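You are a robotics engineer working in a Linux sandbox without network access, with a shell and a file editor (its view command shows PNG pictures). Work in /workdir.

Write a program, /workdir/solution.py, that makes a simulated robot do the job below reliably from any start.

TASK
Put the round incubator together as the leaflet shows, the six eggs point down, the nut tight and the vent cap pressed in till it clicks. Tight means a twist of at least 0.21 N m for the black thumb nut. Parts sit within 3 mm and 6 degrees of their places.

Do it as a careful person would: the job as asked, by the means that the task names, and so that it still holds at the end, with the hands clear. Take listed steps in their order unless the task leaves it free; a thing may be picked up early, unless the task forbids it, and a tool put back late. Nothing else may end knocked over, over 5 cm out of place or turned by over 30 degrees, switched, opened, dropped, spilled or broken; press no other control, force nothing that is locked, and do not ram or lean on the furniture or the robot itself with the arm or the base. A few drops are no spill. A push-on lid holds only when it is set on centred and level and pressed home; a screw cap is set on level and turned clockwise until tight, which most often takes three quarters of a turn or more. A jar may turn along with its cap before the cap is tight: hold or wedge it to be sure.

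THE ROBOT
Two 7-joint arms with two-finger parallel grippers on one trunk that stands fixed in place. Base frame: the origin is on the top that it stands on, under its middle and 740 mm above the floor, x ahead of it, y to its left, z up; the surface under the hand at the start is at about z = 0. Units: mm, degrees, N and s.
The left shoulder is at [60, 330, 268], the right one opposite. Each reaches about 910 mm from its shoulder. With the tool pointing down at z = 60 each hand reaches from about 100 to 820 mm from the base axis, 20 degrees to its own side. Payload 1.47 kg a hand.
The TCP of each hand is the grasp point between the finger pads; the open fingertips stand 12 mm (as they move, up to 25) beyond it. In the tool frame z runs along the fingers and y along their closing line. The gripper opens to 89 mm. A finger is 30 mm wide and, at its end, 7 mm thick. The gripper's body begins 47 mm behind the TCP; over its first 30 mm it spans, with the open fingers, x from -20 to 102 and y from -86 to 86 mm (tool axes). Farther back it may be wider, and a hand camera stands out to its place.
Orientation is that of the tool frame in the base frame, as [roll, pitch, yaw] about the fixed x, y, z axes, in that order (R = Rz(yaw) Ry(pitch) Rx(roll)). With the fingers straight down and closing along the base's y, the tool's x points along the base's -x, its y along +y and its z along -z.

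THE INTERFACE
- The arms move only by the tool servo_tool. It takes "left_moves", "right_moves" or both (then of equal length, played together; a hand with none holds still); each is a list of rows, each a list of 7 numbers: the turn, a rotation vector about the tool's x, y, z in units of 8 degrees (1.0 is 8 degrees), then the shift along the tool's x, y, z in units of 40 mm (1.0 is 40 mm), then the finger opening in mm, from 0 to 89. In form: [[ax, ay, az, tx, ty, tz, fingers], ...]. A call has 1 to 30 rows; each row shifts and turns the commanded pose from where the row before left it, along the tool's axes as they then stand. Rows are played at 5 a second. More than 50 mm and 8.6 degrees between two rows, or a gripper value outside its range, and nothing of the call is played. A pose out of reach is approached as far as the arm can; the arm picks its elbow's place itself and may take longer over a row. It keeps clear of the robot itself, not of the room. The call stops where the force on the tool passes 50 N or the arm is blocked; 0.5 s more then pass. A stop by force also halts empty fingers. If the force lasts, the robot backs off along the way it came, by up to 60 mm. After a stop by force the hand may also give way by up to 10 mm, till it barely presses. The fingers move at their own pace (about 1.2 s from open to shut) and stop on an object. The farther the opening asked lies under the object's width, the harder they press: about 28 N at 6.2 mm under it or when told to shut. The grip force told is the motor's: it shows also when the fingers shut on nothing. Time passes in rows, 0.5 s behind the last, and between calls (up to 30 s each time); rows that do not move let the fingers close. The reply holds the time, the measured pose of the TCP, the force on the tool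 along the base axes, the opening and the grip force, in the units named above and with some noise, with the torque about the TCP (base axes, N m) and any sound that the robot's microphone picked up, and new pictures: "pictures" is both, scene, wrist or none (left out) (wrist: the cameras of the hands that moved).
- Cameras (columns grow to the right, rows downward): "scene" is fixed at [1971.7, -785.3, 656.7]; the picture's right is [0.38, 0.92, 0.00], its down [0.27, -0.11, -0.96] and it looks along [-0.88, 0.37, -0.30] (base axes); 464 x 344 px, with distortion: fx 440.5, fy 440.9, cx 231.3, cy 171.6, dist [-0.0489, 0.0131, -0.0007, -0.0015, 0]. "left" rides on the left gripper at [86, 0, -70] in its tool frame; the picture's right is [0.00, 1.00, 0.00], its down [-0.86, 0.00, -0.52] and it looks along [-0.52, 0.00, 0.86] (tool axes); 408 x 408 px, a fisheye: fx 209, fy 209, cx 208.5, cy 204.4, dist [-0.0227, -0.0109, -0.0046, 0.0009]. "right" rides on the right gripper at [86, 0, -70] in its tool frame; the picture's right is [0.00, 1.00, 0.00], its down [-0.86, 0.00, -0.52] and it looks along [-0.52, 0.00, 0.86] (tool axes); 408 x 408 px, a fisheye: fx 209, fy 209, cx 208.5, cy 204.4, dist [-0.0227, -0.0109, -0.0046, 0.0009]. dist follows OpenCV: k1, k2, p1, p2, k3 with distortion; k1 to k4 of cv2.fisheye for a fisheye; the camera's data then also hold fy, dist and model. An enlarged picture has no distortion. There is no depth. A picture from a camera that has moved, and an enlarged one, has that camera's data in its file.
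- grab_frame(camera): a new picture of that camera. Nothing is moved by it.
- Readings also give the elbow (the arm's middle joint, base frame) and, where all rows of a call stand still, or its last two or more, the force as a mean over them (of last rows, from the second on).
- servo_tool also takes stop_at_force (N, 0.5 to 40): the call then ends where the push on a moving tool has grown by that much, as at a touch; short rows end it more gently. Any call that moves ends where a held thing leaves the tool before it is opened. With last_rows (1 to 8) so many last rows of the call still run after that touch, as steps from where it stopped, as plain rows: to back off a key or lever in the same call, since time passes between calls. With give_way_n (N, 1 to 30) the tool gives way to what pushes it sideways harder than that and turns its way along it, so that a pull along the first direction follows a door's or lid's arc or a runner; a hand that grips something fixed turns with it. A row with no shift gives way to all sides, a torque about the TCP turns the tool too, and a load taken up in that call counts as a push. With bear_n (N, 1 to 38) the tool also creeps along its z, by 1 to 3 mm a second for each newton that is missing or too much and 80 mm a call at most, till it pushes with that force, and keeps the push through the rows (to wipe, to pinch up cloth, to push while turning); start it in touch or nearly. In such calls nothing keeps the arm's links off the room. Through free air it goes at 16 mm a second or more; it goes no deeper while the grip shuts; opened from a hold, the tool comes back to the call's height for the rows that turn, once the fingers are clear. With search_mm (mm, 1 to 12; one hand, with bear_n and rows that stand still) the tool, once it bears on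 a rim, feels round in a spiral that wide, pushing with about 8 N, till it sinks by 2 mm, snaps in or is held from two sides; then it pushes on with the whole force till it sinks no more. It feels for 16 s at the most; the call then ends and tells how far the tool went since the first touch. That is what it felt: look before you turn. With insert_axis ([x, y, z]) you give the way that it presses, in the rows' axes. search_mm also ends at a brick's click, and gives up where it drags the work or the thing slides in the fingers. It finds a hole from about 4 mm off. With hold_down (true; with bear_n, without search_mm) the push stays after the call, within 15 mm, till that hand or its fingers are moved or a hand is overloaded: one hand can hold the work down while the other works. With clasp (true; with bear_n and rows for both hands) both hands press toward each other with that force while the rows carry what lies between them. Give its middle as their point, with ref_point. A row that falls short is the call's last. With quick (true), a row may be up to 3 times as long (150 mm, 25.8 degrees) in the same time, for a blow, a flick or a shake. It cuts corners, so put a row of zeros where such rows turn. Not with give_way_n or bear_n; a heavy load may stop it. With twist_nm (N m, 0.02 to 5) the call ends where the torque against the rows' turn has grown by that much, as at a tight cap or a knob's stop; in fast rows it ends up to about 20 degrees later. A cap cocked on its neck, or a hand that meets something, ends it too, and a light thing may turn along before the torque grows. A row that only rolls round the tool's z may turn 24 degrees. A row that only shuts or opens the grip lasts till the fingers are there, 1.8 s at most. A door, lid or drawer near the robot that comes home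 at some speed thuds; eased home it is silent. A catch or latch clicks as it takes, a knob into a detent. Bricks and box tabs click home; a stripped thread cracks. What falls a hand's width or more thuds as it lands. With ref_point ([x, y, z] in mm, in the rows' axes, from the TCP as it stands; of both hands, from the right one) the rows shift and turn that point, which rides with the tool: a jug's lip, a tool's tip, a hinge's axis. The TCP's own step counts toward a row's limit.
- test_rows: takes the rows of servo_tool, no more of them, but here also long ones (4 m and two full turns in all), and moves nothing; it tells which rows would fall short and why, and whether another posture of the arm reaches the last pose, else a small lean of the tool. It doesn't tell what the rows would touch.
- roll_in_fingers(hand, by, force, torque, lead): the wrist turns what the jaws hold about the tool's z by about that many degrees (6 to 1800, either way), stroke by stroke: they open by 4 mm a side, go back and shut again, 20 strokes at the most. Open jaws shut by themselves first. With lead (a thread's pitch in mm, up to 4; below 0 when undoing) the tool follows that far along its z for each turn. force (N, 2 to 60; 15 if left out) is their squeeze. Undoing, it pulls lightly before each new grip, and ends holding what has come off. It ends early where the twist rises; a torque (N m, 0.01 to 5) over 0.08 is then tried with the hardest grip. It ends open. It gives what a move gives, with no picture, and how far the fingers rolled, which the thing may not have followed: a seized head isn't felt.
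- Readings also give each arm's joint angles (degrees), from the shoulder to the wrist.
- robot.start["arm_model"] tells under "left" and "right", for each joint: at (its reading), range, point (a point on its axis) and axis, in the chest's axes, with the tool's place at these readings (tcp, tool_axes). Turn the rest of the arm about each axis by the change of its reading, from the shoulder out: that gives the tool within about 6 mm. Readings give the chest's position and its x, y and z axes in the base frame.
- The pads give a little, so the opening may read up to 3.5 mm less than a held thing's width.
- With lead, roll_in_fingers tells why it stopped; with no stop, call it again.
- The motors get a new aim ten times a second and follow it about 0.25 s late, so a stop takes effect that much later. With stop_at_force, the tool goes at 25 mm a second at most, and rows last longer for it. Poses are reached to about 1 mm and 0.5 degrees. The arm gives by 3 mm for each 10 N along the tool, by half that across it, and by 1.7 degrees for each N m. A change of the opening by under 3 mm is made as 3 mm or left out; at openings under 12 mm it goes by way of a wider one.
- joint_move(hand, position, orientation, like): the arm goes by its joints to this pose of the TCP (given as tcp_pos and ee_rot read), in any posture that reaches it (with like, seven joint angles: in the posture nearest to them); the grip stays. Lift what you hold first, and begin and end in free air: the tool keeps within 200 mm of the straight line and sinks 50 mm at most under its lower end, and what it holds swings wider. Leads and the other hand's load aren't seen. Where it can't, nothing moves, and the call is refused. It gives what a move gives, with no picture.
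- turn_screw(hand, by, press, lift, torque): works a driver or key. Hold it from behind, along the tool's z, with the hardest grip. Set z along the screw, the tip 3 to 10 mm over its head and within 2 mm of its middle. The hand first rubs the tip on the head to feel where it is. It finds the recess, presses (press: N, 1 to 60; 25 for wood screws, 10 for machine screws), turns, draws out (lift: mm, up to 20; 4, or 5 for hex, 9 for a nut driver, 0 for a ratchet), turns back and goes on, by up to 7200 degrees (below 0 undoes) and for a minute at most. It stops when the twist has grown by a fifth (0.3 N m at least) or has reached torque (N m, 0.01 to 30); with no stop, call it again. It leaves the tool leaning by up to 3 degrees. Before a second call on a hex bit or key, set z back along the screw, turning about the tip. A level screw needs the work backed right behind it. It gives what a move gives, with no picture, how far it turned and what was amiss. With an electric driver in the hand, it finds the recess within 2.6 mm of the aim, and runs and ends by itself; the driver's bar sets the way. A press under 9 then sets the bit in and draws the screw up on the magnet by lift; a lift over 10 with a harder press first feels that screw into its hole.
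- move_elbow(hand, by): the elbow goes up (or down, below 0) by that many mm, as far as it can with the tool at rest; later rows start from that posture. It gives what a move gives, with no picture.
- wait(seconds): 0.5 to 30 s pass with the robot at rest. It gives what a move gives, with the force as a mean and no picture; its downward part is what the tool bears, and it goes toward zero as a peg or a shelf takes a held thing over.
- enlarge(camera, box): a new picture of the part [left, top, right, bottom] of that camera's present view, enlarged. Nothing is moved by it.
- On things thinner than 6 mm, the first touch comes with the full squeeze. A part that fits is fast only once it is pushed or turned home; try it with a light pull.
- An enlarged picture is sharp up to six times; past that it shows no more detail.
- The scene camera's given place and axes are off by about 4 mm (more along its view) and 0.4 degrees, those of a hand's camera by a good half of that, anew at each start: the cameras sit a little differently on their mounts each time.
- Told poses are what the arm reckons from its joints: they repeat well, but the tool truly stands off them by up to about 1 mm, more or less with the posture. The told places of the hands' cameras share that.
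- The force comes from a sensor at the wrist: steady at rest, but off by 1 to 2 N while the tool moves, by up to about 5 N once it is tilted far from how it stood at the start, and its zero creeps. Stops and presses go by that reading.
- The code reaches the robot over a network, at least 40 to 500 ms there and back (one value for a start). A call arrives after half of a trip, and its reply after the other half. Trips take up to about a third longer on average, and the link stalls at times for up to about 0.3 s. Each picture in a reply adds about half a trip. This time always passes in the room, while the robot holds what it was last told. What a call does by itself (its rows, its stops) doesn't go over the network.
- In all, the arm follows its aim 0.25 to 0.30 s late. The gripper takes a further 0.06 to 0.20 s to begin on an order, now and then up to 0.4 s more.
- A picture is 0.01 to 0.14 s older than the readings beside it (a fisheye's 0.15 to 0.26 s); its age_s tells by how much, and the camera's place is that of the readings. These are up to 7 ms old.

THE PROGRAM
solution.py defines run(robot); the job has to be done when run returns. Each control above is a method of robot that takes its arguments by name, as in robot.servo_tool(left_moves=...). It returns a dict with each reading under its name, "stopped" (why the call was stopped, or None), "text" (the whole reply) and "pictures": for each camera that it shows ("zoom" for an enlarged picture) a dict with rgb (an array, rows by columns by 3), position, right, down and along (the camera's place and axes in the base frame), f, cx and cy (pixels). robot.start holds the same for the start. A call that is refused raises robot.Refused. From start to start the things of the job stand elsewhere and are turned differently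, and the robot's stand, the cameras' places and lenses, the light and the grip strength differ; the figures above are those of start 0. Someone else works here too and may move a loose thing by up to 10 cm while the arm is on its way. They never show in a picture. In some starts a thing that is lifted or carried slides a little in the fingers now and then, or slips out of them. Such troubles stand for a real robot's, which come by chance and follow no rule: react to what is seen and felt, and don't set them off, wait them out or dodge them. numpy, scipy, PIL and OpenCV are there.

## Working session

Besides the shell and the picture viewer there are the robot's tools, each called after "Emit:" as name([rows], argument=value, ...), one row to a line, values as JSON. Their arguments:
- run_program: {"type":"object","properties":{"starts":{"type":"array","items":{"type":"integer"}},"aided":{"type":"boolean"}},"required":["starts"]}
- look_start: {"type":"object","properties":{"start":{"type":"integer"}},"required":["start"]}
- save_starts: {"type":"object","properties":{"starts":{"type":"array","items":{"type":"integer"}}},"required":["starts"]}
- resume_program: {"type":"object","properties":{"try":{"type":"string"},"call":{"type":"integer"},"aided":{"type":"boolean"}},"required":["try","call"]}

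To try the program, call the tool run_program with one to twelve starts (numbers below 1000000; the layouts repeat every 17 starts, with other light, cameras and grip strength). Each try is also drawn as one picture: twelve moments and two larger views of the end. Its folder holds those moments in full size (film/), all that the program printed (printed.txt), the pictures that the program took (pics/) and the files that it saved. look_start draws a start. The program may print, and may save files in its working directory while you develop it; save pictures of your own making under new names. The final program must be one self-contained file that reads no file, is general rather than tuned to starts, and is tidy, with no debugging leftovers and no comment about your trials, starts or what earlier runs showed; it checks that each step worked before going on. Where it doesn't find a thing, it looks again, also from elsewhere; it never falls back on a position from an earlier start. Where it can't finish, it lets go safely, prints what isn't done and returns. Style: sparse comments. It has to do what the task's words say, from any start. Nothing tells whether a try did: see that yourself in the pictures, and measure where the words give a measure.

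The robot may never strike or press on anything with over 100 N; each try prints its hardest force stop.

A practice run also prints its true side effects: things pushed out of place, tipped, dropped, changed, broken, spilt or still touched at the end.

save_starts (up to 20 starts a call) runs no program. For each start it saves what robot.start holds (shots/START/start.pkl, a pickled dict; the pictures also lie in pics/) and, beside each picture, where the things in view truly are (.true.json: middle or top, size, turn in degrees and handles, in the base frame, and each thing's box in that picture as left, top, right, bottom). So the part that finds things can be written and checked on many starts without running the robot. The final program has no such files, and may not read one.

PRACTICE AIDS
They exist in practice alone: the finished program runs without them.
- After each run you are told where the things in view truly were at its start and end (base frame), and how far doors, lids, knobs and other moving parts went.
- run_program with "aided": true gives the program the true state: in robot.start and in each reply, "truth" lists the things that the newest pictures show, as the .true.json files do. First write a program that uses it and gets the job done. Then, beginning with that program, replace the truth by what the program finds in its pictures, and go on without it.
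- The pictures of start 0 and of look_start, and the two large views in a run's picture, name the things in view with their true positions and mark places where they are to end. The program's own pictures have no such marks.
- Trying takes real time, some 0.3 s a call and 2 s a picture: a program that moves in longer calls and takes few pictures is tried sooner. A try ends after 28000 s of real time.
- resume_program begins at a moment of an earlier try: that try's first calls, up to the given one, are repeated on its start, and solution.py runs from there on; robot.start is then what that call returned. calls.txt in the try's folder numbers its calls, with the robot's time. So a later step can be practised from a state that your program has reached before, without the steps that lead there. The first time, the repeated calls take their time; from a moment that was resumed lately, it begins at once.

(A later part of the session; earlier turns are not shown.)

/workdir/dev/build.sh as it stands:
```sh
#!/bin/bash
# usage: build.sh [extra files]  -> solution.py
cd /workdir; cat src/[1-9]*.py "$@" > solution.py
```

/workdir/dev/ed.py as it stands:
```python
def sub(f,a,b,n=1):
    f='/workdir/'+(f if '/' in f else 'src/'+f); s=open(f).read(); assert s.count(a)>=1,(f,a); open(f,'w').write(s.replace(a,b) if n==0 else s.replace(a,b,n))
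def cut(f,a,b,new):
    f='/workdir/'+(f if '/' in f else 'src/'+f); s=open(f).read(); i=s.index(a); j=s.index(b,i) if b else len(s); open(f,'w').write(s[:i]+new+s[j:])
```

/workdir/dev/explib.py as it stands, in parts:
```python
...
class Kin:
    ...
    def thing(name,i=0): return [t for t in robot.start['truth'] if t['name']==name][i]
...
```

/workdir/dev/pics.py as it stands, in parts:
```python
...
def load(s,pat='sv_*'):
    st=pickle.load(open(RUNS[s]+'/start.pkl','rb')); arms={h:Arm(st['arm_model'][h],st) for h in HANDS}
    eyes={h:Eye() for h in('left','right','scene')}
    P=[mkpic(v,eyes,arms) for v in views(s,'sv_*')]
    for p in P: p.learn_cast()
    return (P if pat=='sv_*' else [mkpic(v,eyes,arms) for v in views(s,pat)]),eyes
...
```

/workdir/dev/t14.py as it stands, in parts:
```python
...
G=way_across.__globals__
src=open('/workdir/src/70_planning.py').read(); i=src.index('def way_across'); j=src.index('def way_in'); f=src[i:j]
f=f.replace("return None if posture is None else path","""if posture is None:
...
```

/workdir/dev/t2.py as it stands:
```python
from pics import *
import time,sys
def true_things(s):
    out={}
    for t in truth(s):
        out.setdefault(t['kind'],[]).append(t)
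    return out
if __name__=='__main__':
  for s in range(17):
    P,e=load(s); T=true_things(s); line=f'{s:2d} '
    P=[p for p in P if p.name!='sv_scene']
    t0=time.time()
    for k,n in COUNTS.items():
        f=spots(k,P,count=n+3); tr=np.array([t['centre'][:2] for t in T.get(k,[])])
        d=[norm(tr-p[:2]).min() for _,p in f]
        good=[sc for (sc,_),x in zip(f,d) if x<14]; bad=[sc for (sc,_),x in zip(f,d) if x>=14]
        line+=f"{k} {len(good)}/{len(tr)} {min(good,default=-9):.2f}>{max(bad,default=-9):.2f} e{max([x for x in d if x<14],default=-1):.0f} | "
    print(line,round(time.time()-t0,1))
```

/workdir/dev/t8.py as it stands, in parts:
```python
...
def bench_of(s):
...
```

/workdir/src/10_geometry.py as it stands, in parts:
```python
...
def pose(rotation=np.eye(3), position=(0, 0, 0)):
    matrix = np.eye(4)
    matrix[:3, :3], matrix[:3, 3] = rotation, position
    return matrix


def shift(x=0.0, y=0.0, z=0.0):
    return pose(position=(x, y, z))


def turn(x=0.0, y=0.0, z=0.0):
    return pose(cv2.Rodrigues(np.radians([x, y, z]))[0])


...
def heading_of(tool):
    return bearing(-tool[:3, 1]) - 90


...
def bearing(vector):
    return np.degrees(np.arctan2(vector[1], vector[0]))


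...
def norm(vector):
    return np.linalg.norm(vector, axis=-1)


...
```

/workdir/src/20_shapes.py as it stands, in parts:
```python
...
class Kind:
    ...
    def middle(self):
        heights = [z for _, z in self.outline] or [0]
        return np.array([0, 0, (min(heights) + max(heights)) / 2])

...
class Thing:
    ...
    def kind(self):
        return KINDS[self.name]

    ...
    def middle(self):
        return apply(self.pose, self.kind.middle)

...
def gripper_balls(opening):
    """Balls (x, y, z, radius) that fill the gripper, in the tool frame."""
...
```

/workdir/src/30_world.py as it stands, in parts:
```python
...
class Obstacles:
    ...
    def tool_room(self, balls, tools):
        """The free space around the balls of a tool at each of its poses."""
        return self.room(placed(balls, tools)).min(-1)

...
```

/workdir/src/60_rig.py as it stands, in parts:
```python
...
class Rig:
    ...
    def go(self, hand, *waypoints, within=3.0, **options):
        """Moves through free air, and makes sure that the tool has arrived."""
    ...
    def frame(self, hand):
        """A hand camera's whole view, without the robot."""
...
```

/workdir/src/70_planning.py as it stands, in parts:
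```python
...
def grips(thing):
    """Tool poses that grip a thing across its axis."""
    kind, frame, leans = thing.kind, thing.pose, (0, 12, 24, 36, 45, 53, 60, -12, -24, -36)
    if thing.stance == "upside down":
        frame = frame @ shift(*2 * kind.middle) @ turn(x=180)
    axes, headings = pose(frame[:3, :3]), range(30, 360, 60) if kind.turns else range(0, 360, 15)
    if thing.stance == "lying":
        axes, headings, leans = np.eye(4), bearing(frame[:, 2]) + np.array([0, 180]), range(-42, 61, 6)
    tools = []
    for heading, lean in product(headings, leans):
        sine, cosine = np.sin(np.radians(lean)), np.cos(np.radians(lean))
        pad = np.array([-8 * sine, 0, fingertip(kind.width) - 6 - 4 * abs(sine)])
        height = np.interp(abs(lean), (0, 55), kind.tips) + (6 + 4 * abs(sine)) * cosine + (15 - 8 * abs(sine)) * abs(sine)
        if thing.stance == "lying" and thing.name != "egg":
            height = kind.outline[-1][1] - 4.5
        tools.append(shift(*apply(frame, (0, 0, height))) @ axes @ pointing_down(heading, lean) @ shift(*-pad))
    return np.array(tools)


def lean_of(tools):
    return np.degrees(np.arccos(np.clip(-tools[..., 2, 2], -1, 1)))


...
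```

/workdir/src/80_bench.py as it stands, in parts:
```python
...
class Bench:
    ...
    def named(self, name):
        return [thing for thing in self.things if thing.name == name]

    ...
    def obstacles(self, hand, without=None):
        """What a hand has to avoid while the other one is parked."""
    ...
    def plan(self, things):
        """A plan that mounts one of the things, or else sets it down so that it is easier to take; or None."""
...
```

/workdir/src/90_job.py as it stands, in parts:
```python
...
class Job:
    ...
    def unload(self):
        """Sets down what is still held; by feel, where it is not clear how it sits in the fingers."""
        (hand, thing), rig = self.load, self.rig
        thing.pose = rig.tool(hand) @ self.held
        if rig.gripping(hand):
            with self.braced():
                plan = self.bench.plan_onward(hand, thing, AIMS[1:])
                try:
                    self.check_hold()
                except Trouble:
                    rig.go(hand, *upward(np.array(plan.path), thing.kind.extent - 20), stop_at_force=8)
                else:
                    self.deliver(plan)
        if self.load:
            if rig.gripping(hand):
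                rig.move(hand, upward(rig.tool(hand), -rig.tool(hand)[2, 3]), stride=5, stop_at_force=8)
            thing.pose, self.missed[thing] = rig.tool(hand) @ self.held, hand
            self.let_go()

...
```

```bash
cd /workdir/dev; ls ../runs/053_start175/b*; cat > t28.py <<'E'
from t8 import *
b=bench_of(5)
c=pickle.load(open('/workdir/runs/053_start175/b0401.pkl','rb')); b.things=[Thing(*x) for x in c['things']]
t=min([x for x in b.named('egg') if x.seat is None],key=lambda x:norm(x.middle-(558,2,75)))
for x in b.named('egg'):
    if x.seat is None and x is not t: b.things.remove(x)
m=np.array([556.94,2.35,74.51]); ax=m-(534,9.8,61.3); 
t.pose=shift(*m)@turn(z=bearing(ax))@turn(y=61.3)@shift(*-t.kind.middle)
print([ (x.middle.round()) for x in b.named('egg')], bearing(ax))
G=grips(t); ob=b.obstacles('left')
for op in (60,52):
  print(op,[(int(heading_of(g)),int(np.sign(g[2,0])*lean_of(g)),round(float(ob.tool_room(gripper_balls(op),g)),1)) for g in G[::2]])
print(b.plan([t]))
E
python t28.py
```

```text
../runs/053_start175/b0076.pkl
../runs/053_start175/b0132.pkl
../runs/053_start175/b0401.pkl
../runs/053_start175/b0454.pkl
../runs/053_start175/b0506.pkl
../runs/053_start175/b0558.pkl
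../runs/053_start175/b0610.pkl
[array([557.,   2.,  75.]), array([509.,  96.,  73.]), array([422.,  45.,  73.]), array([451.,  96.,  73.]), array([538.,  46.,  73.])] -17.991736083418132
60 [(-17, -42, -2.8), (-17, -29, -2.8), (-17, -18, -2.7), (-17, -6, -2.6), (-17, 6, -1.6), (-17, 18, -0.8), (-17, 29, -2.0), (-17, 42, -7.3), (-17, 54, -13.5), (-197, -42, -16.6), (-197, -30, -2.0), (-197, -18, -0.8), (-197, -6, -1.6), (-197, 6, -2.6), (-197, 18, -2.7), (-197, 30, -2.8), (-197, 42, -2.8), (-197, 54, -2.5)]
52 [(-17, -42, -3.3), (-17, -29, -3.0), (-17, -18, -2.4), (-17, -6, -2.1), (-17, 6, -0.9), (-17, 18, -0.2), (-17, 29, -1.3), (-17, 42, -6.4), (-17, 54, -11.8), (-197, -42, -16.6), (-197, -30, -1.3), (-197, -18, -0.2), (-197, -6, -0.9), (-197, 6, -2.1), (-197, 18, -2.4), (-197, 30, -3.0), (-197, 42, -3.3), (-197, 54, -3.2)]
None
```

```bash
cd /workdir; python - <<'E'
import sys; sys.path.insert(0,'dev')
from ed import *
sub('src/70_planning.py','''    axes, headings = pose(frame[:3, :3]), range''','''    stances, headings = [pose(frame[:3, :3])], range''')
sub('src/70_planning.py','''        axes, headings, leans = np.eye(4), bearing(frame[:, 2]) + np.array([0, 180]), range(-42, 61, 6)
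    tools = []
    for heading, lean in product(headings, leans):''','''        stances = [turn(*spin * frame[:3, 2]) for spin in (0, -15, 15, -30, 30)]
        headings, leans = bearing(frame[:, 2]) + np.array([0, 180]), range(-42, 61, 6)
    tools = []
    for axes, heading, lean in product(stances, headings, leans):''')
sub('src/90_job.py','''                except Trouble:
                    rig.go(hand, *upward''','''                except Trouble:
                    if thing.name != "egg":
                        rig.go(hand, *upward''')
sub('src/90_job.py','''"""Sets down what is still held; by feel, where it is not clear how it sits in the fingers."""''','''"""Sets down what is still held; by feel, and an egg on the spot, if it is not clear how it sits in the fingers."""''')
E
dev/build.sh; cd dev; sed -i 's/^for op in.*/for op in ():/; s/^print(b.plan.*/p=b.plan([t]); print(p and (p.hand,(t.pose@p.grasp).round(2),p.goal.round(1),p.final))/' t28.py; python t28.py; cat t20.py | head -30; cat t19.py | head -30
```

```text
[array([557.,   2.,  75.]), array([509.,  96.,  73.]), array([422.,  45.,  73.]), array([451.,  96.,  73.]), array([538.,  46.,  73.])] -17.991736083418132
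('left', array([[  0.79,  -0.5 ,  -0.36, 565.48],
       [ -0.6 ,  -0.75,  -0.28,   6.88],
       [ -0.13,   0.44,  -0.89,  91.91],
       [  0.  ,   0.  ,   0.  ,   1.  ]]), array([[  1. ,  -0.3,   0. , 560. ],
       [  0.3,   1. ,   0. , 300. ],
       [  0. ,   0. ,   1. ,   0. ],
       [  0. ,   0. ,   0. ,   1. ]]), False)
# cache stand guesses for all logged surveys
from rp import *
import lib
src=open('/workdir/src/50_finding.py').read()
a=src.index('def find_stand'); b=src.index('    def refined(guess)')
exec(src[a:b].replace('def find_stand','def guesses_of')+'    return sorted(guesses,key=lambda g:-g[0])[:14]\n',lib.__dict__)
def sets():
    for d in sorted(glob.glob('/workdir/runs/0[2-9]*_start*')):
        if not os.path.exists(d+'/log.txt') or int(d.split('/')[-1][:3]) not in (29,31,41,47): continue
        R=Run(d); N=R.nums[:12]
        yield d.split('/')[-1],R,N
    R=Run('047_start6'); yield '047_start6b',R,[n for n in R.nums if 80<n<=120]
if __name__=='__main__':
    out={}
    for name,R,N in sets():
        P=[R.pic(n) for n in N]; T=[t for n in N for t in R.truth(n,'leaf')]
        G=lib.guesses_of(P,Table(P))
        out[name]=([(s,t.pose) for s,t in G],T[0] if T else None); print(name,T[:1],flush=True)
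    pickle.dump(out,open('/tmp/stands.pkl','wb'))
from rp import *
R=Run('047_start6')
N=[n for n in R.nums if 80<n<=120]; P=[R.pic(n) for n in N]
tb=Table(P)
st=find_stand(P,tb,Thing('stand',shift(882,-218)@turn(z=46))); print(st.pose)
R=Run('047_start1')
N=[n for n in R.nums if n<=41]; P=[R.pic(n) for n in N]
st=find_stand(P,Table(P)); print(st.pose, apply(st.pose,(0,0,132.5)))
print([t for n in N for t in R.truth(n,'leaf')][:1])
```

```bash
cd /workdir; ls; ls dev runs | head -150; wc -l src/*.py solution.py; cp -r src src_bak4
```

```text
dev
log.txt
pics
runs
shots
solution.py
src
src_bak1
src_bak2
src_bak3
start0
dev:
a1.py
a2.py
a3.py
a4.py
a5.py
a6.py
a7.py
b1.py
b2.py
b3.py
b4.py
b5.py
b6.py
build.sh
c1.py
cfg.py
data.py
dbg.py
e1.py
e10.py
e11.py
e12.py
e13.py
e14.py
e15.py
e16.py
e17.py
e18.py
e19.py
e2.py
e20.py
e21.py
e3.py
e4.py
e5.py
e6.py
e7.py
e8.py
e9.py
ed.py
explib.py
f1.py
f2.py
g1.py
h1.py
h2.py
h3.py
h4.py
lib.py
m1.py
m2.py
m3.py
m4.py
m5.py
meas.py
mont.py
near.pkl
pics.py
rp.py
t1.py
t10.py
t11.py
t12.py
t13.py
t14.py
t15.py
t16.py
t17.py
t18.py
t19.py
t2.py
t20.py
t21.py
t22.py
t23.py
t24.py
t25.py
t26.py
t27.py
t28.py
t3.py
t4.py
t5.py
t6.py
t7.py
t8.py
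t9.py
x.py

runs:
002_start1
003_start12
004_start12
005_start12
006_start4
007_start4
008_start4
009_start4
010_start4
011_start4
012_start4
013_start1
013_start11
013_start6
015_start0
015_start1
015_start10
015_start11
015_start12
015_start2
015_start3
015_start5
015_start6
015_start7
015_start8
015_start9
016_start13
016_start14
016_start15
016_start16
016_start4
017_start4
017_start8
018_start8
019_start8
020_start0
020_start12
020_start2
020_start3
020_start4
020_start8
021_start2
022_start2
023_start0
023_start5
023_start7
023_start9
024_start5
025_start0
026_start0
027_start7
028_start7
029_start0
029_start2
029_start7
029_start9
030_start7
031_start10
031_start11
   130 src/10_geometry.py
   217 src/20_shapes.py
    77 src/30_world.py
   164 src/40_pictures.py
   152 src/45_fitting.py
   221 src/50_finding.py
   117 src/60_rig.py
   261 src/70_planning.py
   219 src/80_bench.py
   516 src/90_job.py
  2074 solution.py
  4148 total
```

```bash
cd /workdir; cat src/90_job.py
```

```text
# ---------------------------------------------------------------- the job

OUTLOOKS = ((20, 310, 0), (62, 295, 0), (50, 400, 0), (35, 520, 15), (26, 640, 35), PARKED)
SEATED = 4.5        # a part that stops higher than this over its seat is not in
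PECKS = [*polar(0.8, range(0, 360, 60)), *polar(1.6, range(0, 360, 30))]
NUT_HOME = 76       # the nut's height when it is run down
NUT_LEAD = 1.0
TIGHT = 0.32        # N m, with a margin for the noise in the readings


class Job:
    def __init__(self, robot):
        self.rig = Rig(robot)
        self.bench = Bench(self.rig)
        self.parked = set()
        self.load = None            # the working hand and the thing that it holds
        self.held = None            # that thing's pose in the tool frame
        self.missed = {}            # things that were not found in their places, and by which hand
        self.side_views = {}        # of things that have fallen over and were not touched since
        self.base_seen = False      # whether the base was looked for since the last part went on
        self.searches = 0           # how often since then no part was found that could be taken
        self.stand_home = None      # where the leaflet's stand belongs, once it has been lifted aside

    # Getting about with empty hands

    def rise(self, hand):
        rig, tool, obstacles = self.rig, self.rig.tool(hand), self.bench.obstacles(hand)
        if tool[2, 3] < 100:
            rig.go(hand, max((upward(tool, 60), backward(tool, 60)),
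                             key=lambda end: obstacles.tool_room(gripper_balls(rig.opening[hand]), end)), within=12)
        for enough in (HIGH - 15, HIGH - 60, HIGH - 160):
            tool = rig.tool(hand)
            if tool[2, 3] > enough:
                return
            way = self.bench.things and way_up(rig.arms[hand], obstacles, rig.joints(hand), tool, rig.opening[hand])
            with suppress(Trouble):
                return rig.go(hand, way[0] if way else upward(tool, HIGH - tool[2, 3]), within=12)
            rig.call("move_elbow", hand=hand, by=120)
        raise Trouble(f"the {hand} hand does not get up")

    def park(self, hand):
        if hand not in self.parked:
            self.rise(hand)
            target = outlook(self.rig.arms[hand], *PARKED)
            self.rig.swing(hand, target, self.rig.arms[hand].posture(target))
            self.parked.add(hand)

    def arrive(self, hand, entry, joints):
        self.park(HANDS[hand == "left"])
        self.rise(hand)
        self.parked.discard(hand)
        self.rig.swing(hand, entry, joints)

    def approach(self, hand, hover, entry, opening, onward=()):
        """Goes to a pose over the table, straight if it is near and else by the entry, provided that it can go onward."""
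        rig, arm, obstacles = self.rig, self.rig.arms[hand], self.bench.obstacles(hand)
        path, planned = spaced([rig.tool(hand), hover], 12), arm.follow(entry[1], spaced([entry[0], hover], 30))
        near = hand not in self.parked and len(path) <= 16 and obstacles.tool_room(gripper_balls(opening), path).min() > 8
        posture = passable(arm, obstacles, rig.joints(hand), path) if near and planned else None
        if posture is None or np.abs(posture - planned[-1]).max() > 30:
            self.arrive(hand, *entry)
        if not rig.can_follow(hand, [hover, *onward]):
            raise Trouble(f"the {hand} arm cannot go the planned way")
        rig.opening[hand] = opening
        rig.go(hand, hover)

    def make_room(self):
        for hand in HANDS:
            self.rise(hand)
        for hand in ("right", "left", "right"):
            with suppress(Trouble):
                self.park(hand)
        if len(self.parked) < 2:
            raise Trouble("the arms could not be parked")

    # Looking

    def survey(self):
        pictures = []
        for hand, view in product(HANDS, OUTLOOKS):
            target = outlook(self.rig.arms[hand], *view)
            self.arrive(hand, target, self.rig.arms[hand].posture(target))
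            self.rig.grip(hand, 89)
            pictures.append(self.rig.frame(hand))
        return pictures

    def look_around(self, hand, thing):
        """Whole and enlarged views of a thing, from as many as three sides."""
        rig, arm, obstacles = self.rig, self.rig.arms[hand], self.bench.obstacles(hand)
        ahead, pictures = bearing(thing.pose[:3, 3] - arm.shoulder), []
        for side in (-105, 0, 105):
            for lean, height in product((0, 12, 24, 36), (140, 180, 230)):
                hover = (shift(*thing.middle) @ turn(*polar(lean, ahead - 90)) @ pointing_down(ahead + side)
                         @ shift(-20, 0, -height))
                handy = obstacles.tool_room(gripper_balls(89), hover) > 15 and strain(arm, hover[None])[0] < 25
                approach = handy and way_in(arm, obstacles, backward(hover, -BACK_OFF), 89)
                if approach:
                    with suppress(Trouble):
                        self.approach(hand, hover, approach[1], 89)
                        pictures += [rig.frame(hand), rig.zoom(hand, thing.middle, min(thing.kind.radius + 30, 85))]
                    break
        for picture in pictures:
            picture.blockers = self.bench.blockers(thing)
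        return pictures

    def calibrate(self, hand):
        """Finds how the camera sits on the hand, from views of the base or else of the carousel."""
        for thing in self.bench.named("base") + self.bench.named("carousel"):
            pictures, eye, loose = self.look_around(hand, thing), self.rig.eyes[hand], freedoms(4, 4, yaw=3)
            if len(pictures) < 4:
                continue
            eye.mount, rough, results = np.zeros(6), copy(thing), []
            fit(rough, pictures, loose, (10, 7, 5), thing.kind.colour)
            for depth in (0, -5, 5):
                eye.mount, trial = depth * np.array([-0.52, 0, 0.86, 0, 0, 0]), copy(rough)
                met = fit(trial, pictures, loose, (6, 5, 4, 3, 2.5, 2, 1.5, 1, 0.7, 0.7), calibrate=True)
                results.append((met, trial.pose, eye.mount))
            met, thing.pose, eye.mount = max(results, key=lambda result: result[0])
            if met < 0.55:
                eye.mount = np.zeros(6)
                raise Trouble(f"the {thing.name} is not where it was seen")
            return

    def get_bearings(self):
        self.make_room()
        pictures = self.survey()
        self.bench.take_stock(pictures)
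        if not self.bench.named("base"):
            raise Trouble("the base was not found")
        for hand in HANDS[::-1]:
            self.calibrate(hand)
        self.bench.base.seat = np.eye(4)
        self.bench.follow(self.bench.base)
        self.bench.refine(pictures)
        return True

    def close_up(self, hand, thing, centre=None):
        """An enlarged view of a thing, or of its part around a centre."""
        radius = thing.kind.radius + 26
        picture = self.rig.zoom(hand, *((thing.middle, radius) if centre is None else (centre, min(radius, 80))))
        picture.blockers = self.bench.blockers(thing)
        return picture

    def locate(self, hand, thing, pictures):
        """Finds out from close views how and where exactly a loose thing lies."""
        trial = copy(thing)
        if self.bench.examine(trial, pictures) < 0.5:
            self.bench.mistakes.append(copy(thing))
            raise Missing(hand, thing)
        thing.pose = trial.pose

    def measure(self, hand, thing, centre=None, lean=0):
        """The exact pose of a thing that should be within a few millimetres of its place, at its known height."""
        picture, yaw = self.close_up(hand, thing, centre), bool(thing.kind.turns)
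        freedom = freedoms(2, 2, 0.8, lean, lean, yaw, pivot=thing.middle - thing.pose[:3, 3])
        trials = [copy(thing), copy(thing)]
        search(trials[1], [picture], 8, 1, (-6, -3, 0, 3, 6) if thing.name == "carousel" else (0,))
        met, trial = max(((fit(trial, [picture], freedom), trial) for trial in trials), key=lambda pair: pair[0])
        if met < 0.5:
            raise Missing(hand, thing)
        return upward(trial.pose, thing.middle[2] - trial.middle[2])

    def find_again(self, hand, thing):
        """Looks for a thing that is not where it was: around the hand, on the base, and all over the table."""
        rig, bench = self.rig, self.bench
        rig.call("wait", seconds=2)
        self.rise(hand)
        rig.grip(hand, 89)
        if thing.seat is not None:
            if not (bench.find_base([rig.frame(hand)]) or bench.find_base(self.survey())):
                raise Trouble("the base was not found again")
            if not bench.mounted("carousel") and (pictures := self.look_around(hand, bench.base)):
                match(bench.base, pictures, turned=True)
                bench.follow(bench.base)
            self.base_seen = True
            return
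        searches = [lambda: bench.find_on_table(thing, rig.frame(hand)), lambda: self.search_base(thing, hand)]
        if not any(found() for found in searches[::-1 if bench.on_base(thing) else 1]):
            bench.take_stock(self.survey())

    def search_base(self, thing, hand):
        for looker in (hand, HANDS[hand == "left"]):
            pictures = self.look_around(looker, self.bench.base)
            if len(pictures) >= 4:
                return self.bench.find_on_base(thing, pictures)
        return False

    def check_guide(self, hand, thing, goal):
        """Measures anew where the base stands, by the part that takes the thing."""
        centre = goal[:3, 3] + polar(thing.kind.radius, heading_of(self.rig.tool(hand)), 10)
        (guide,) = self.bench.mounted(GUIDES[thing.name])
        with suppress(Missing):
            guide.pose = self.measure(hand, guide, centre)
            return self.bench.follow(guide)
        if not self.base_seen:
            self.bench.find_base([self.rig.frame(hand)])
            raise Missing(hand, self.bench.base)

    def check_hold(self):
        """Measures how the thing sits between the fingers."""
        hand, thing = self.load
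        tool = self.rig.tool(hand)
        thing.pose = tool @ self.held
        picture = self.close_up(hand, thing)
        yaw, pivot = 2 * bool(thing.kind.turns), thing.middle - thing.pose[:3, 3]
        best = copy(thing)
        met = fit(best, [picture], freedoms(1, 1, 0.6, 0, 0.5, yaw, tool, pivot))
        best.pose = upward(best.pose, thing.middle[2] - best.middle[2])
        for colour in (thing.kind.colour, None) * (met < 0.75):
            slid = copy(thing)
            search(slid, [picture], 15, 1.5, range(-16, 17, 8), tool @ turn(x=90), colour)
            slid_met = fit(slid, [picture], freedoms(3, 1, 3, 0, 6, yaw, tool, pivot), (3, 2.5, 2, 1.5, 1, 0.7, 0.7))
            if slid_met > max(met + min(0.06 + norm(slid.middle - best.middle) / 40, 0.3), 0.55):
                best, met = slid, slid_met
        if met < 0.35:
            raise Trouble(f"the {thing.name} does not sit in the fingers as it should")
        thing.pose, self.held = best.pose, inverse(tool) @ best.pose

    # Handling

    def take(self, plan):
        """Grips the plan's thing; gives False where it does not lie as the plan assumed."""
        rig, thing, hand, kind = self.rig, plan.thing, plan.hand, plan.thing.kind
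        grip = thing.pose @ plan.grasp
        thing.refused.append((hand, grip))
        self.approach(hand, backward(grip, BACK_OFF), plan.entry, kind.opening, [grip, *plan.path, plan.goal @ plan.grasp])
        views = self.side_views.pop(thing, []) + [self.close_up(hand, thing)]
        self.locate(hand, thing, views)
        doubtful = thing.stance != "upright" and len(views) == 1
        if doubtful:
            views += self.look_around(hand, thing)[1::2]
            self.locate(hand, thing, views)
        if doubtful or differ(grip, thing.pose @ plan.grasp, 5, 8):
            thing.refused.pop()
            self.side_views[thing] = views[:4] * (thing.stance != "upright")
            return False
        grip = thing.pose @ plan.grasp
        rig.go(hand, backward(grip, BACK_OFF - 25))
        rig.move(hand, grip, stride=5, stop_at_force=5)
        thing.pose = self.measure(hand, thing)
        if differ(rig.tool(hand), thing.pose @ plan.grasp, 3.5, 10):
            raise Trouble(f"the fingers did not get around the {thing.name}")
        self.load, self.held = (hand, thing), inverse(rig.tool(hand)) @ thing.pose
        self.held[1, 3] -= apply(self.held, kind.middle)[1]
        if abs(rig.grip(hand, kind.width - kind.squeeze) - kind.width + 0.5) > 3 or not rig.gripping(hand):
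            self.let_go()
            raise Trouble(f"the fingers did not close on the {thing.name}")
        return True

    def height_over(self, goal):
        """How far the held thing is above its goal."""
        hand, thing = self.load
        if not self.rig.gripping(hand):
            raise Trouble(f"the {thing.name} slipped out")
        thing.pose = self.rig.tool(hand) @ self.held
        return thing.pose[2, 3] - goal[2, 3]

    def lower(self, goal, lead):
        """Sets the held thing down at the goal; where it meets the rim of its guide, it tries places close around."""
        (hand, thing), rig = self.load, self.rig
        target, gently = goal @ inverse(self.held), {"stop_at_force": 3 if thing.name == "egg" else 4.5}
        rig.go(hand, upward(target, rig.tool(hand)[2, 3] - target[2, 3]), within=1.5)
        if not rig.move(hand, upward(target, lead + 4), stride=5, **gently)["stopped"]:
            rig.go(hand, upward(target, lead + 4), within=0.5)
            rig.move(hand, upward(target, -4), stride=3, **gently)
        for aside in PECKS:
            height = self.height_over(goal)
            if thing.name == "egg" or not SEATED < height < lead + 3:
                break
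            aim = shift(*aside) @ target
            rig.move(hand, upward(rig.tool(hand), 3), upward(aim, height + 3), upward(aim, -4), stride=2.2, **gently)

    def let_go(self):
        hand, thing = self.load
        self.rig.grip(hand, thing.kind.release)
        self.load = None

    def come_to_rim(self, path):
        """Carries an egg along the low part of its path into the base; gives the safest way on from there."""
        (hand, egg), rig = self.load, self.rig
        low = np.flatnonzero(apply(np.array(path) @ self.held, [egg.kind.middle])[:, 0, 2] < 70)
        if len(low):
            rig.go(hand, *path[:low[-1] + 1], stride=30)
            self.check_hold()
            path = path[low[-1]:]
        return way_over_rim(rig.arms[hand], self.bench.obstacles(hand, egg), rig.joints(hand), self.bench.base.pose,
                            egg, rig.tool(hand), path[-1]) or path

    def deliver(self, plan):
        rig, bench, thing, hand = self.rig, self.bench, plan.thing, plan.hand
        path = plan.path
        for _ in range(5):
            seat = inverse(bench.base.pose) @ plan.goal
            if thing.name == "egg" and plan.final and not bench.on_base(thing):
                path = self.come_to_rim(path)
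            rig.go(hand, *path, stride=30)
            self.check_hold()
            if plan.final:
                self.check_guide(hand, thing, plan.goal)
            goal = bench.base.pose @ seat if plan.final else plan.goal
            if differ(plan.goal @ plan.grasp, goal @ inverse(self.held), 6, 6):
                plan = bench.plan_onward(hand, thing, AIMS if plan.final else AIMS[1:])
                path = plan.path
                continue
            plan.goal, path = goal, [rig.tool(hand)]
            self.lower(goal, thing.kind.lead if plan.final else 1)
            if self.height_over(goal) < (SEATED if plan.final else 7):
                break
            path.insert(0, upward(rig.tool(hand), path[0][2, 3] - rig.tool(hand)[2, 3]))
        else:
            raise Trouble(f"the {thing.name} did not go in")
        self.let_go()
        thing.pose, thing.refused = shift(*(thing.pose - goal)[:2, 3]) @ goal, []
        rig.go(hand, upward(rig.tool(hand), BACK_OFF))
        if plan.final:
            found = self.measure(hand, thing, lean=5)
            if norm(apply(found, thing.kind.middle) - thing.middle) > 4 or tilt_of(found) > 5.5:
                raise Missing(hand, thing)
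            thing.seat, self.base_seen, self.searches = seat, False, 0

    @contextmanager
    def braced(self):
        """Reports what goes wrong inside, and notes what has to be looked for."""
        try:
            yield
        except Trouble as trouble:
            print(trouble)
            if isinstance(trouble, Missing):
                self.missed[trouble.thing] = trouble.hand

    def unload(self):
        """Sets down what is still held; by feel, and an egg on the spot, if it is not clear how it sits in the fingers."""
        (hand, thing), rig = self.load, self.rig
        thing.pose = rig.tool(hand) @ self.held
        if rig.gripping(hand):
            with self.braced():
                plan = self.bench.plan_onward(hand, thing, AIMS[1:])
                try:
                    self.check_hold()
                except Trouble:
                    if thing.name != "egg":
                        rig.go(hand, *upward(np.array(plan.path), thing.kind.extent - 20), stop_at_force=8)
                else:
                    self.deliver(plan)
        if self.load:
            if rig.gripping(hand):
                rig.move(hand, upward(rig.tool(hand), -rig.tool(hand)[2, 3]), stride=5, stop_at_force=8)
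            thing.pose, self.missed[thing] = rig.tool(hand) @ self.held, hand
            self.let_go()

    def recover(self):
        if self.load:
            self.unload()
        while self.missed:
            thing, hand = self.missed.popitem()
            if thing in self.bench.things:
                self.find_again(hand, thing)

    def move_stand(self, home=None):
        """Lifts the leaflet's stand home, or else aside."""
        rig, stand = self.rig, self.bench.stand
        plan = plan_stand_move(self.bench, self.bench.stand_places(home))
        if not plan:
            raise Trouble("no way to move the leaflet's stand was found")
        hand, grip, end = plan.hand, stand.pose @ plan.grasp, plan.goal @ plan.grasp
        self.approach(hand, backward(grip, BACK_OFF), plan.entry, STAND_OPENING, [grip, *plan.path, end])
        if self.stand_home is None:
            self.stand_home = levelled(stand.pose)
        if not rig.move(hand, grip, stride=5, stop_at_force=3)["stopped"] and 0.5 < rig.grip(hand, 0) < 8:
            with self.braced():
                rig.go(hand, *plan.path, stride=8, twirl=2)
            rig.move(hand, upward(rig.tool(hand), -40), stride=3, stop_at_force=3)
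        rig.grip(hand, STAND_OPENING)
        stand.pose = rig.tool(hand) @ inverse(plan.grasp)
        rig.move(hand, backward(rig.tool(hand), BACK_OFF))
        self.bench.take_stock(self.survey())

    # The steps

    def free_parts(self):
        """Lifts the leaflet's stand aside if it rests on something; gives whether that is not needed."""
        if not self.bench.stand or not 2.8 < tilt_of(self.bench.stand.pose) < 20:
            return True
        self.move_stand()
        return False

    def restore_stand(self):
        if not self.bench.stand:
            self.bench.take_stock(self.survey())
        elif differ(self.bench.stand.pose, self.stand_home, 35, 15):
            self.move_stand(self.stand_home)
        else:
            return True
        return False

    def mount(self, name):
        """Makes one move towards having all parts of a kind in their places; gives whether they are."""
        bench = self.bench
        if plan := bench.plan([thing for thing in bench.named(name) if thing.seat is None]):
            if self.take(plan):
                self.deliver(plan)
        elif len(bench.mounted(name)) < COUNTS[name]:
            self.searches += 1
            bench.take_stock(self.survey())
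            fallen = Thing(name, bench.base.pose)
            if len(bench.named(name)) < COUNTS[name] and self.search_base(fallen, HANDS[0]):
                bench.things.append(fallen)
            elif self.searches == 2 and bench.stand and tilt_of(bench.stand.pose) < 20:
                self.move_stand()
        return len(bench.mounted(name)) == COUNTS[name]

    def hover_over(self, thing, height, opening):
        """Brings the handier hand upright over a mounted thing; gives it and its pose at a height in that thing's frame."""
        choices = []
        for (hand, arm), side in product(self.rig.arms.items(), (-30, 0, -60, 30, -90, 60)):
            tool = shift(*apply(thing.pose, (0, 0, height))) @ pointing_down(bearing(thing.pose[:3, 3] - arm.shoulder) + side)
            choices.append((strain(arm, tool[None])[0] + 2 * (hand in self.parked), hand, tool))
        for _, hand, tool in sorted(choices, key=lambda choice: choice[0]):
            approach = way_in(self.rig.arms[hand], self.bench.obstacles(hand), tool, opening)
            if approach:
                self.approach(hand, upward(tool, 45), approach[1], opening, [tool])
                thing.pose = self.measure(hand, thing)
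                return hand, shift(*apply(thing.pose, (0, 0, height))) @ pose(tool[:3, :3])
        raise Trouble(f"no hand can get over the {thing.name}")

    def twist_firmly(self, hand):
        """Turns what is between the fingers on, bearing down so that the base stays; gives whether it got tight."""
        rig, twists = self.rig, [0, 0]
        rest, slack = rig.read(hand, "wrist_force"), rig.read(hand, "ft_torque")[2]
        rig.grip(hand, 0)
        for down, twist in [(2, 0)] * 2 + [(0, 0)] + [(0, 3)] * 18:
            rig.creep(hand, np.r_[0.12 * (rig.read(hand, "wrist_force") - rest)[:2], -down], twist)
            twists.append(rig.read(hand, "ft_torque")[2] - slack)
            if sorted(twists)[-2] >= TIGHT:
                break
        print(np.round(twists, 2))
        return sorted(twists)[-2] >= TIGHT

    def tighten(self, name):
        rig, (nut,) = self.rig, self.bench.mounted(name)
        height, opening = NUT_HOME + 5 - nut.seat[2, 3] + fingertip(nut.kind.width), nut.kind.width + 12
        hand, grip = self.hover_over(nut, height, opening)
        self.missed[nut] = hand
        if rig.move(hand, grip, stride=5, stop_at_force=5)["stopped"]:
            raise Trouble("the fingers did not get around the nut")
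        for _ in range(10):
            reply = rig.call("roll_in_fingers", hand=hand, by=360, force=20, torque=0.1, lead=NUT_LEAD)
            nut.seat = shift(z=max(nut.seat[2, 3] - NUT_LEAD * reply.get("fingers rolled", 0) / 360, NUT_HOME + 2))
            rig.go(hand, shift(*grip[:3, 3]) @ pointing_down(heading_of(rig.tool(hand)) + 40), within=1.5)
            if reply["stopped"]:
                break
        tight = self.twist_firmly(hand) and nut.seat[2, 3] < NUT_HOME + 3
        rig.grip(hand, opening)
        rig.go(hand, upward(rig.tool(hand), BACK_OFF))
        if tight:
            nut.seat = shift(z=NUT_HOME)
        return tight

    def press_home(self, name):
        rig, (cap,) = self.rig, self.bench.mounted(name)
        hand, top = self.hover_over(cap, 26 + fingertip(0), 0)
        rig.go(hand, upward(top, 12), within=0.6)
        rest = rig.read(hand, "wrist_force")
        rig.move(hand, upward(top, -5), stride=3, stop_at_force=4)
        heard = None
        for _ in range(14):
            force = rig.read(hand, "wrist_force") - rest
            if heard or force[2] > 44:
                break
            heard = rig.creep(hand, np.r_[0.12 * force[:2], -2.5]).get("heard")
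        rig.move(hand, upward(rig.tool(hand), 80))
        if not heard:
            raise Trouble("the cap did not click")
        return True

    def persist(self, tries, action, *arguments):
        """Repeats an action until it is done, and recovers from what goes wrong on the way."""
        for _ in range(tries):
            with self.braced():
                self.recover()
                if action(*arguments):
                    return True
            if self.searches > 3:
                break
        return False

    def assemble(self):
        """Takes the leaflet's steps in order; gives those that are not done."""
        steps = [("find the base", 3, self.get_bearings),
                 ("free the parts under the leaflet's stand", 4, self.free_parts),
                 ("put the pots in", 30, self.mount, "pot"),
                 ("put the carousel on", 15, self.mount, "carousel"),
                 ("put the nut on", 20, self.mount, "nut"),
                 ("tighten the nut", 6, self.tighten, "nut"),
                 ("put the eggs in", 50, self.mount, "egg"),
                 ("put the dome on", 15, self.mount, "dome"),
                 ("put the cap in", 20, self.mount, "cap"),
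                 ("press the cap home", 3, self.press_home, "cap")]
        while steps and self.persist(*steps[0][1:]):
            steps.pop(0)
        self.searches = 0
        if self.stand_home is not None and not self.persist(4, self.restore_stand):
            steps.append(("put the leaflet's stand back",))
        return [step[0] for step in steps]


def run(robot):
    job = Job(robot)
    undone = job.assemble()
    with job.braced():
        if job.load:
            job.unload()
        job.make_room()
    print("Not done: " + "; ".join(undone) if undone else "The incubator is put together.")
```

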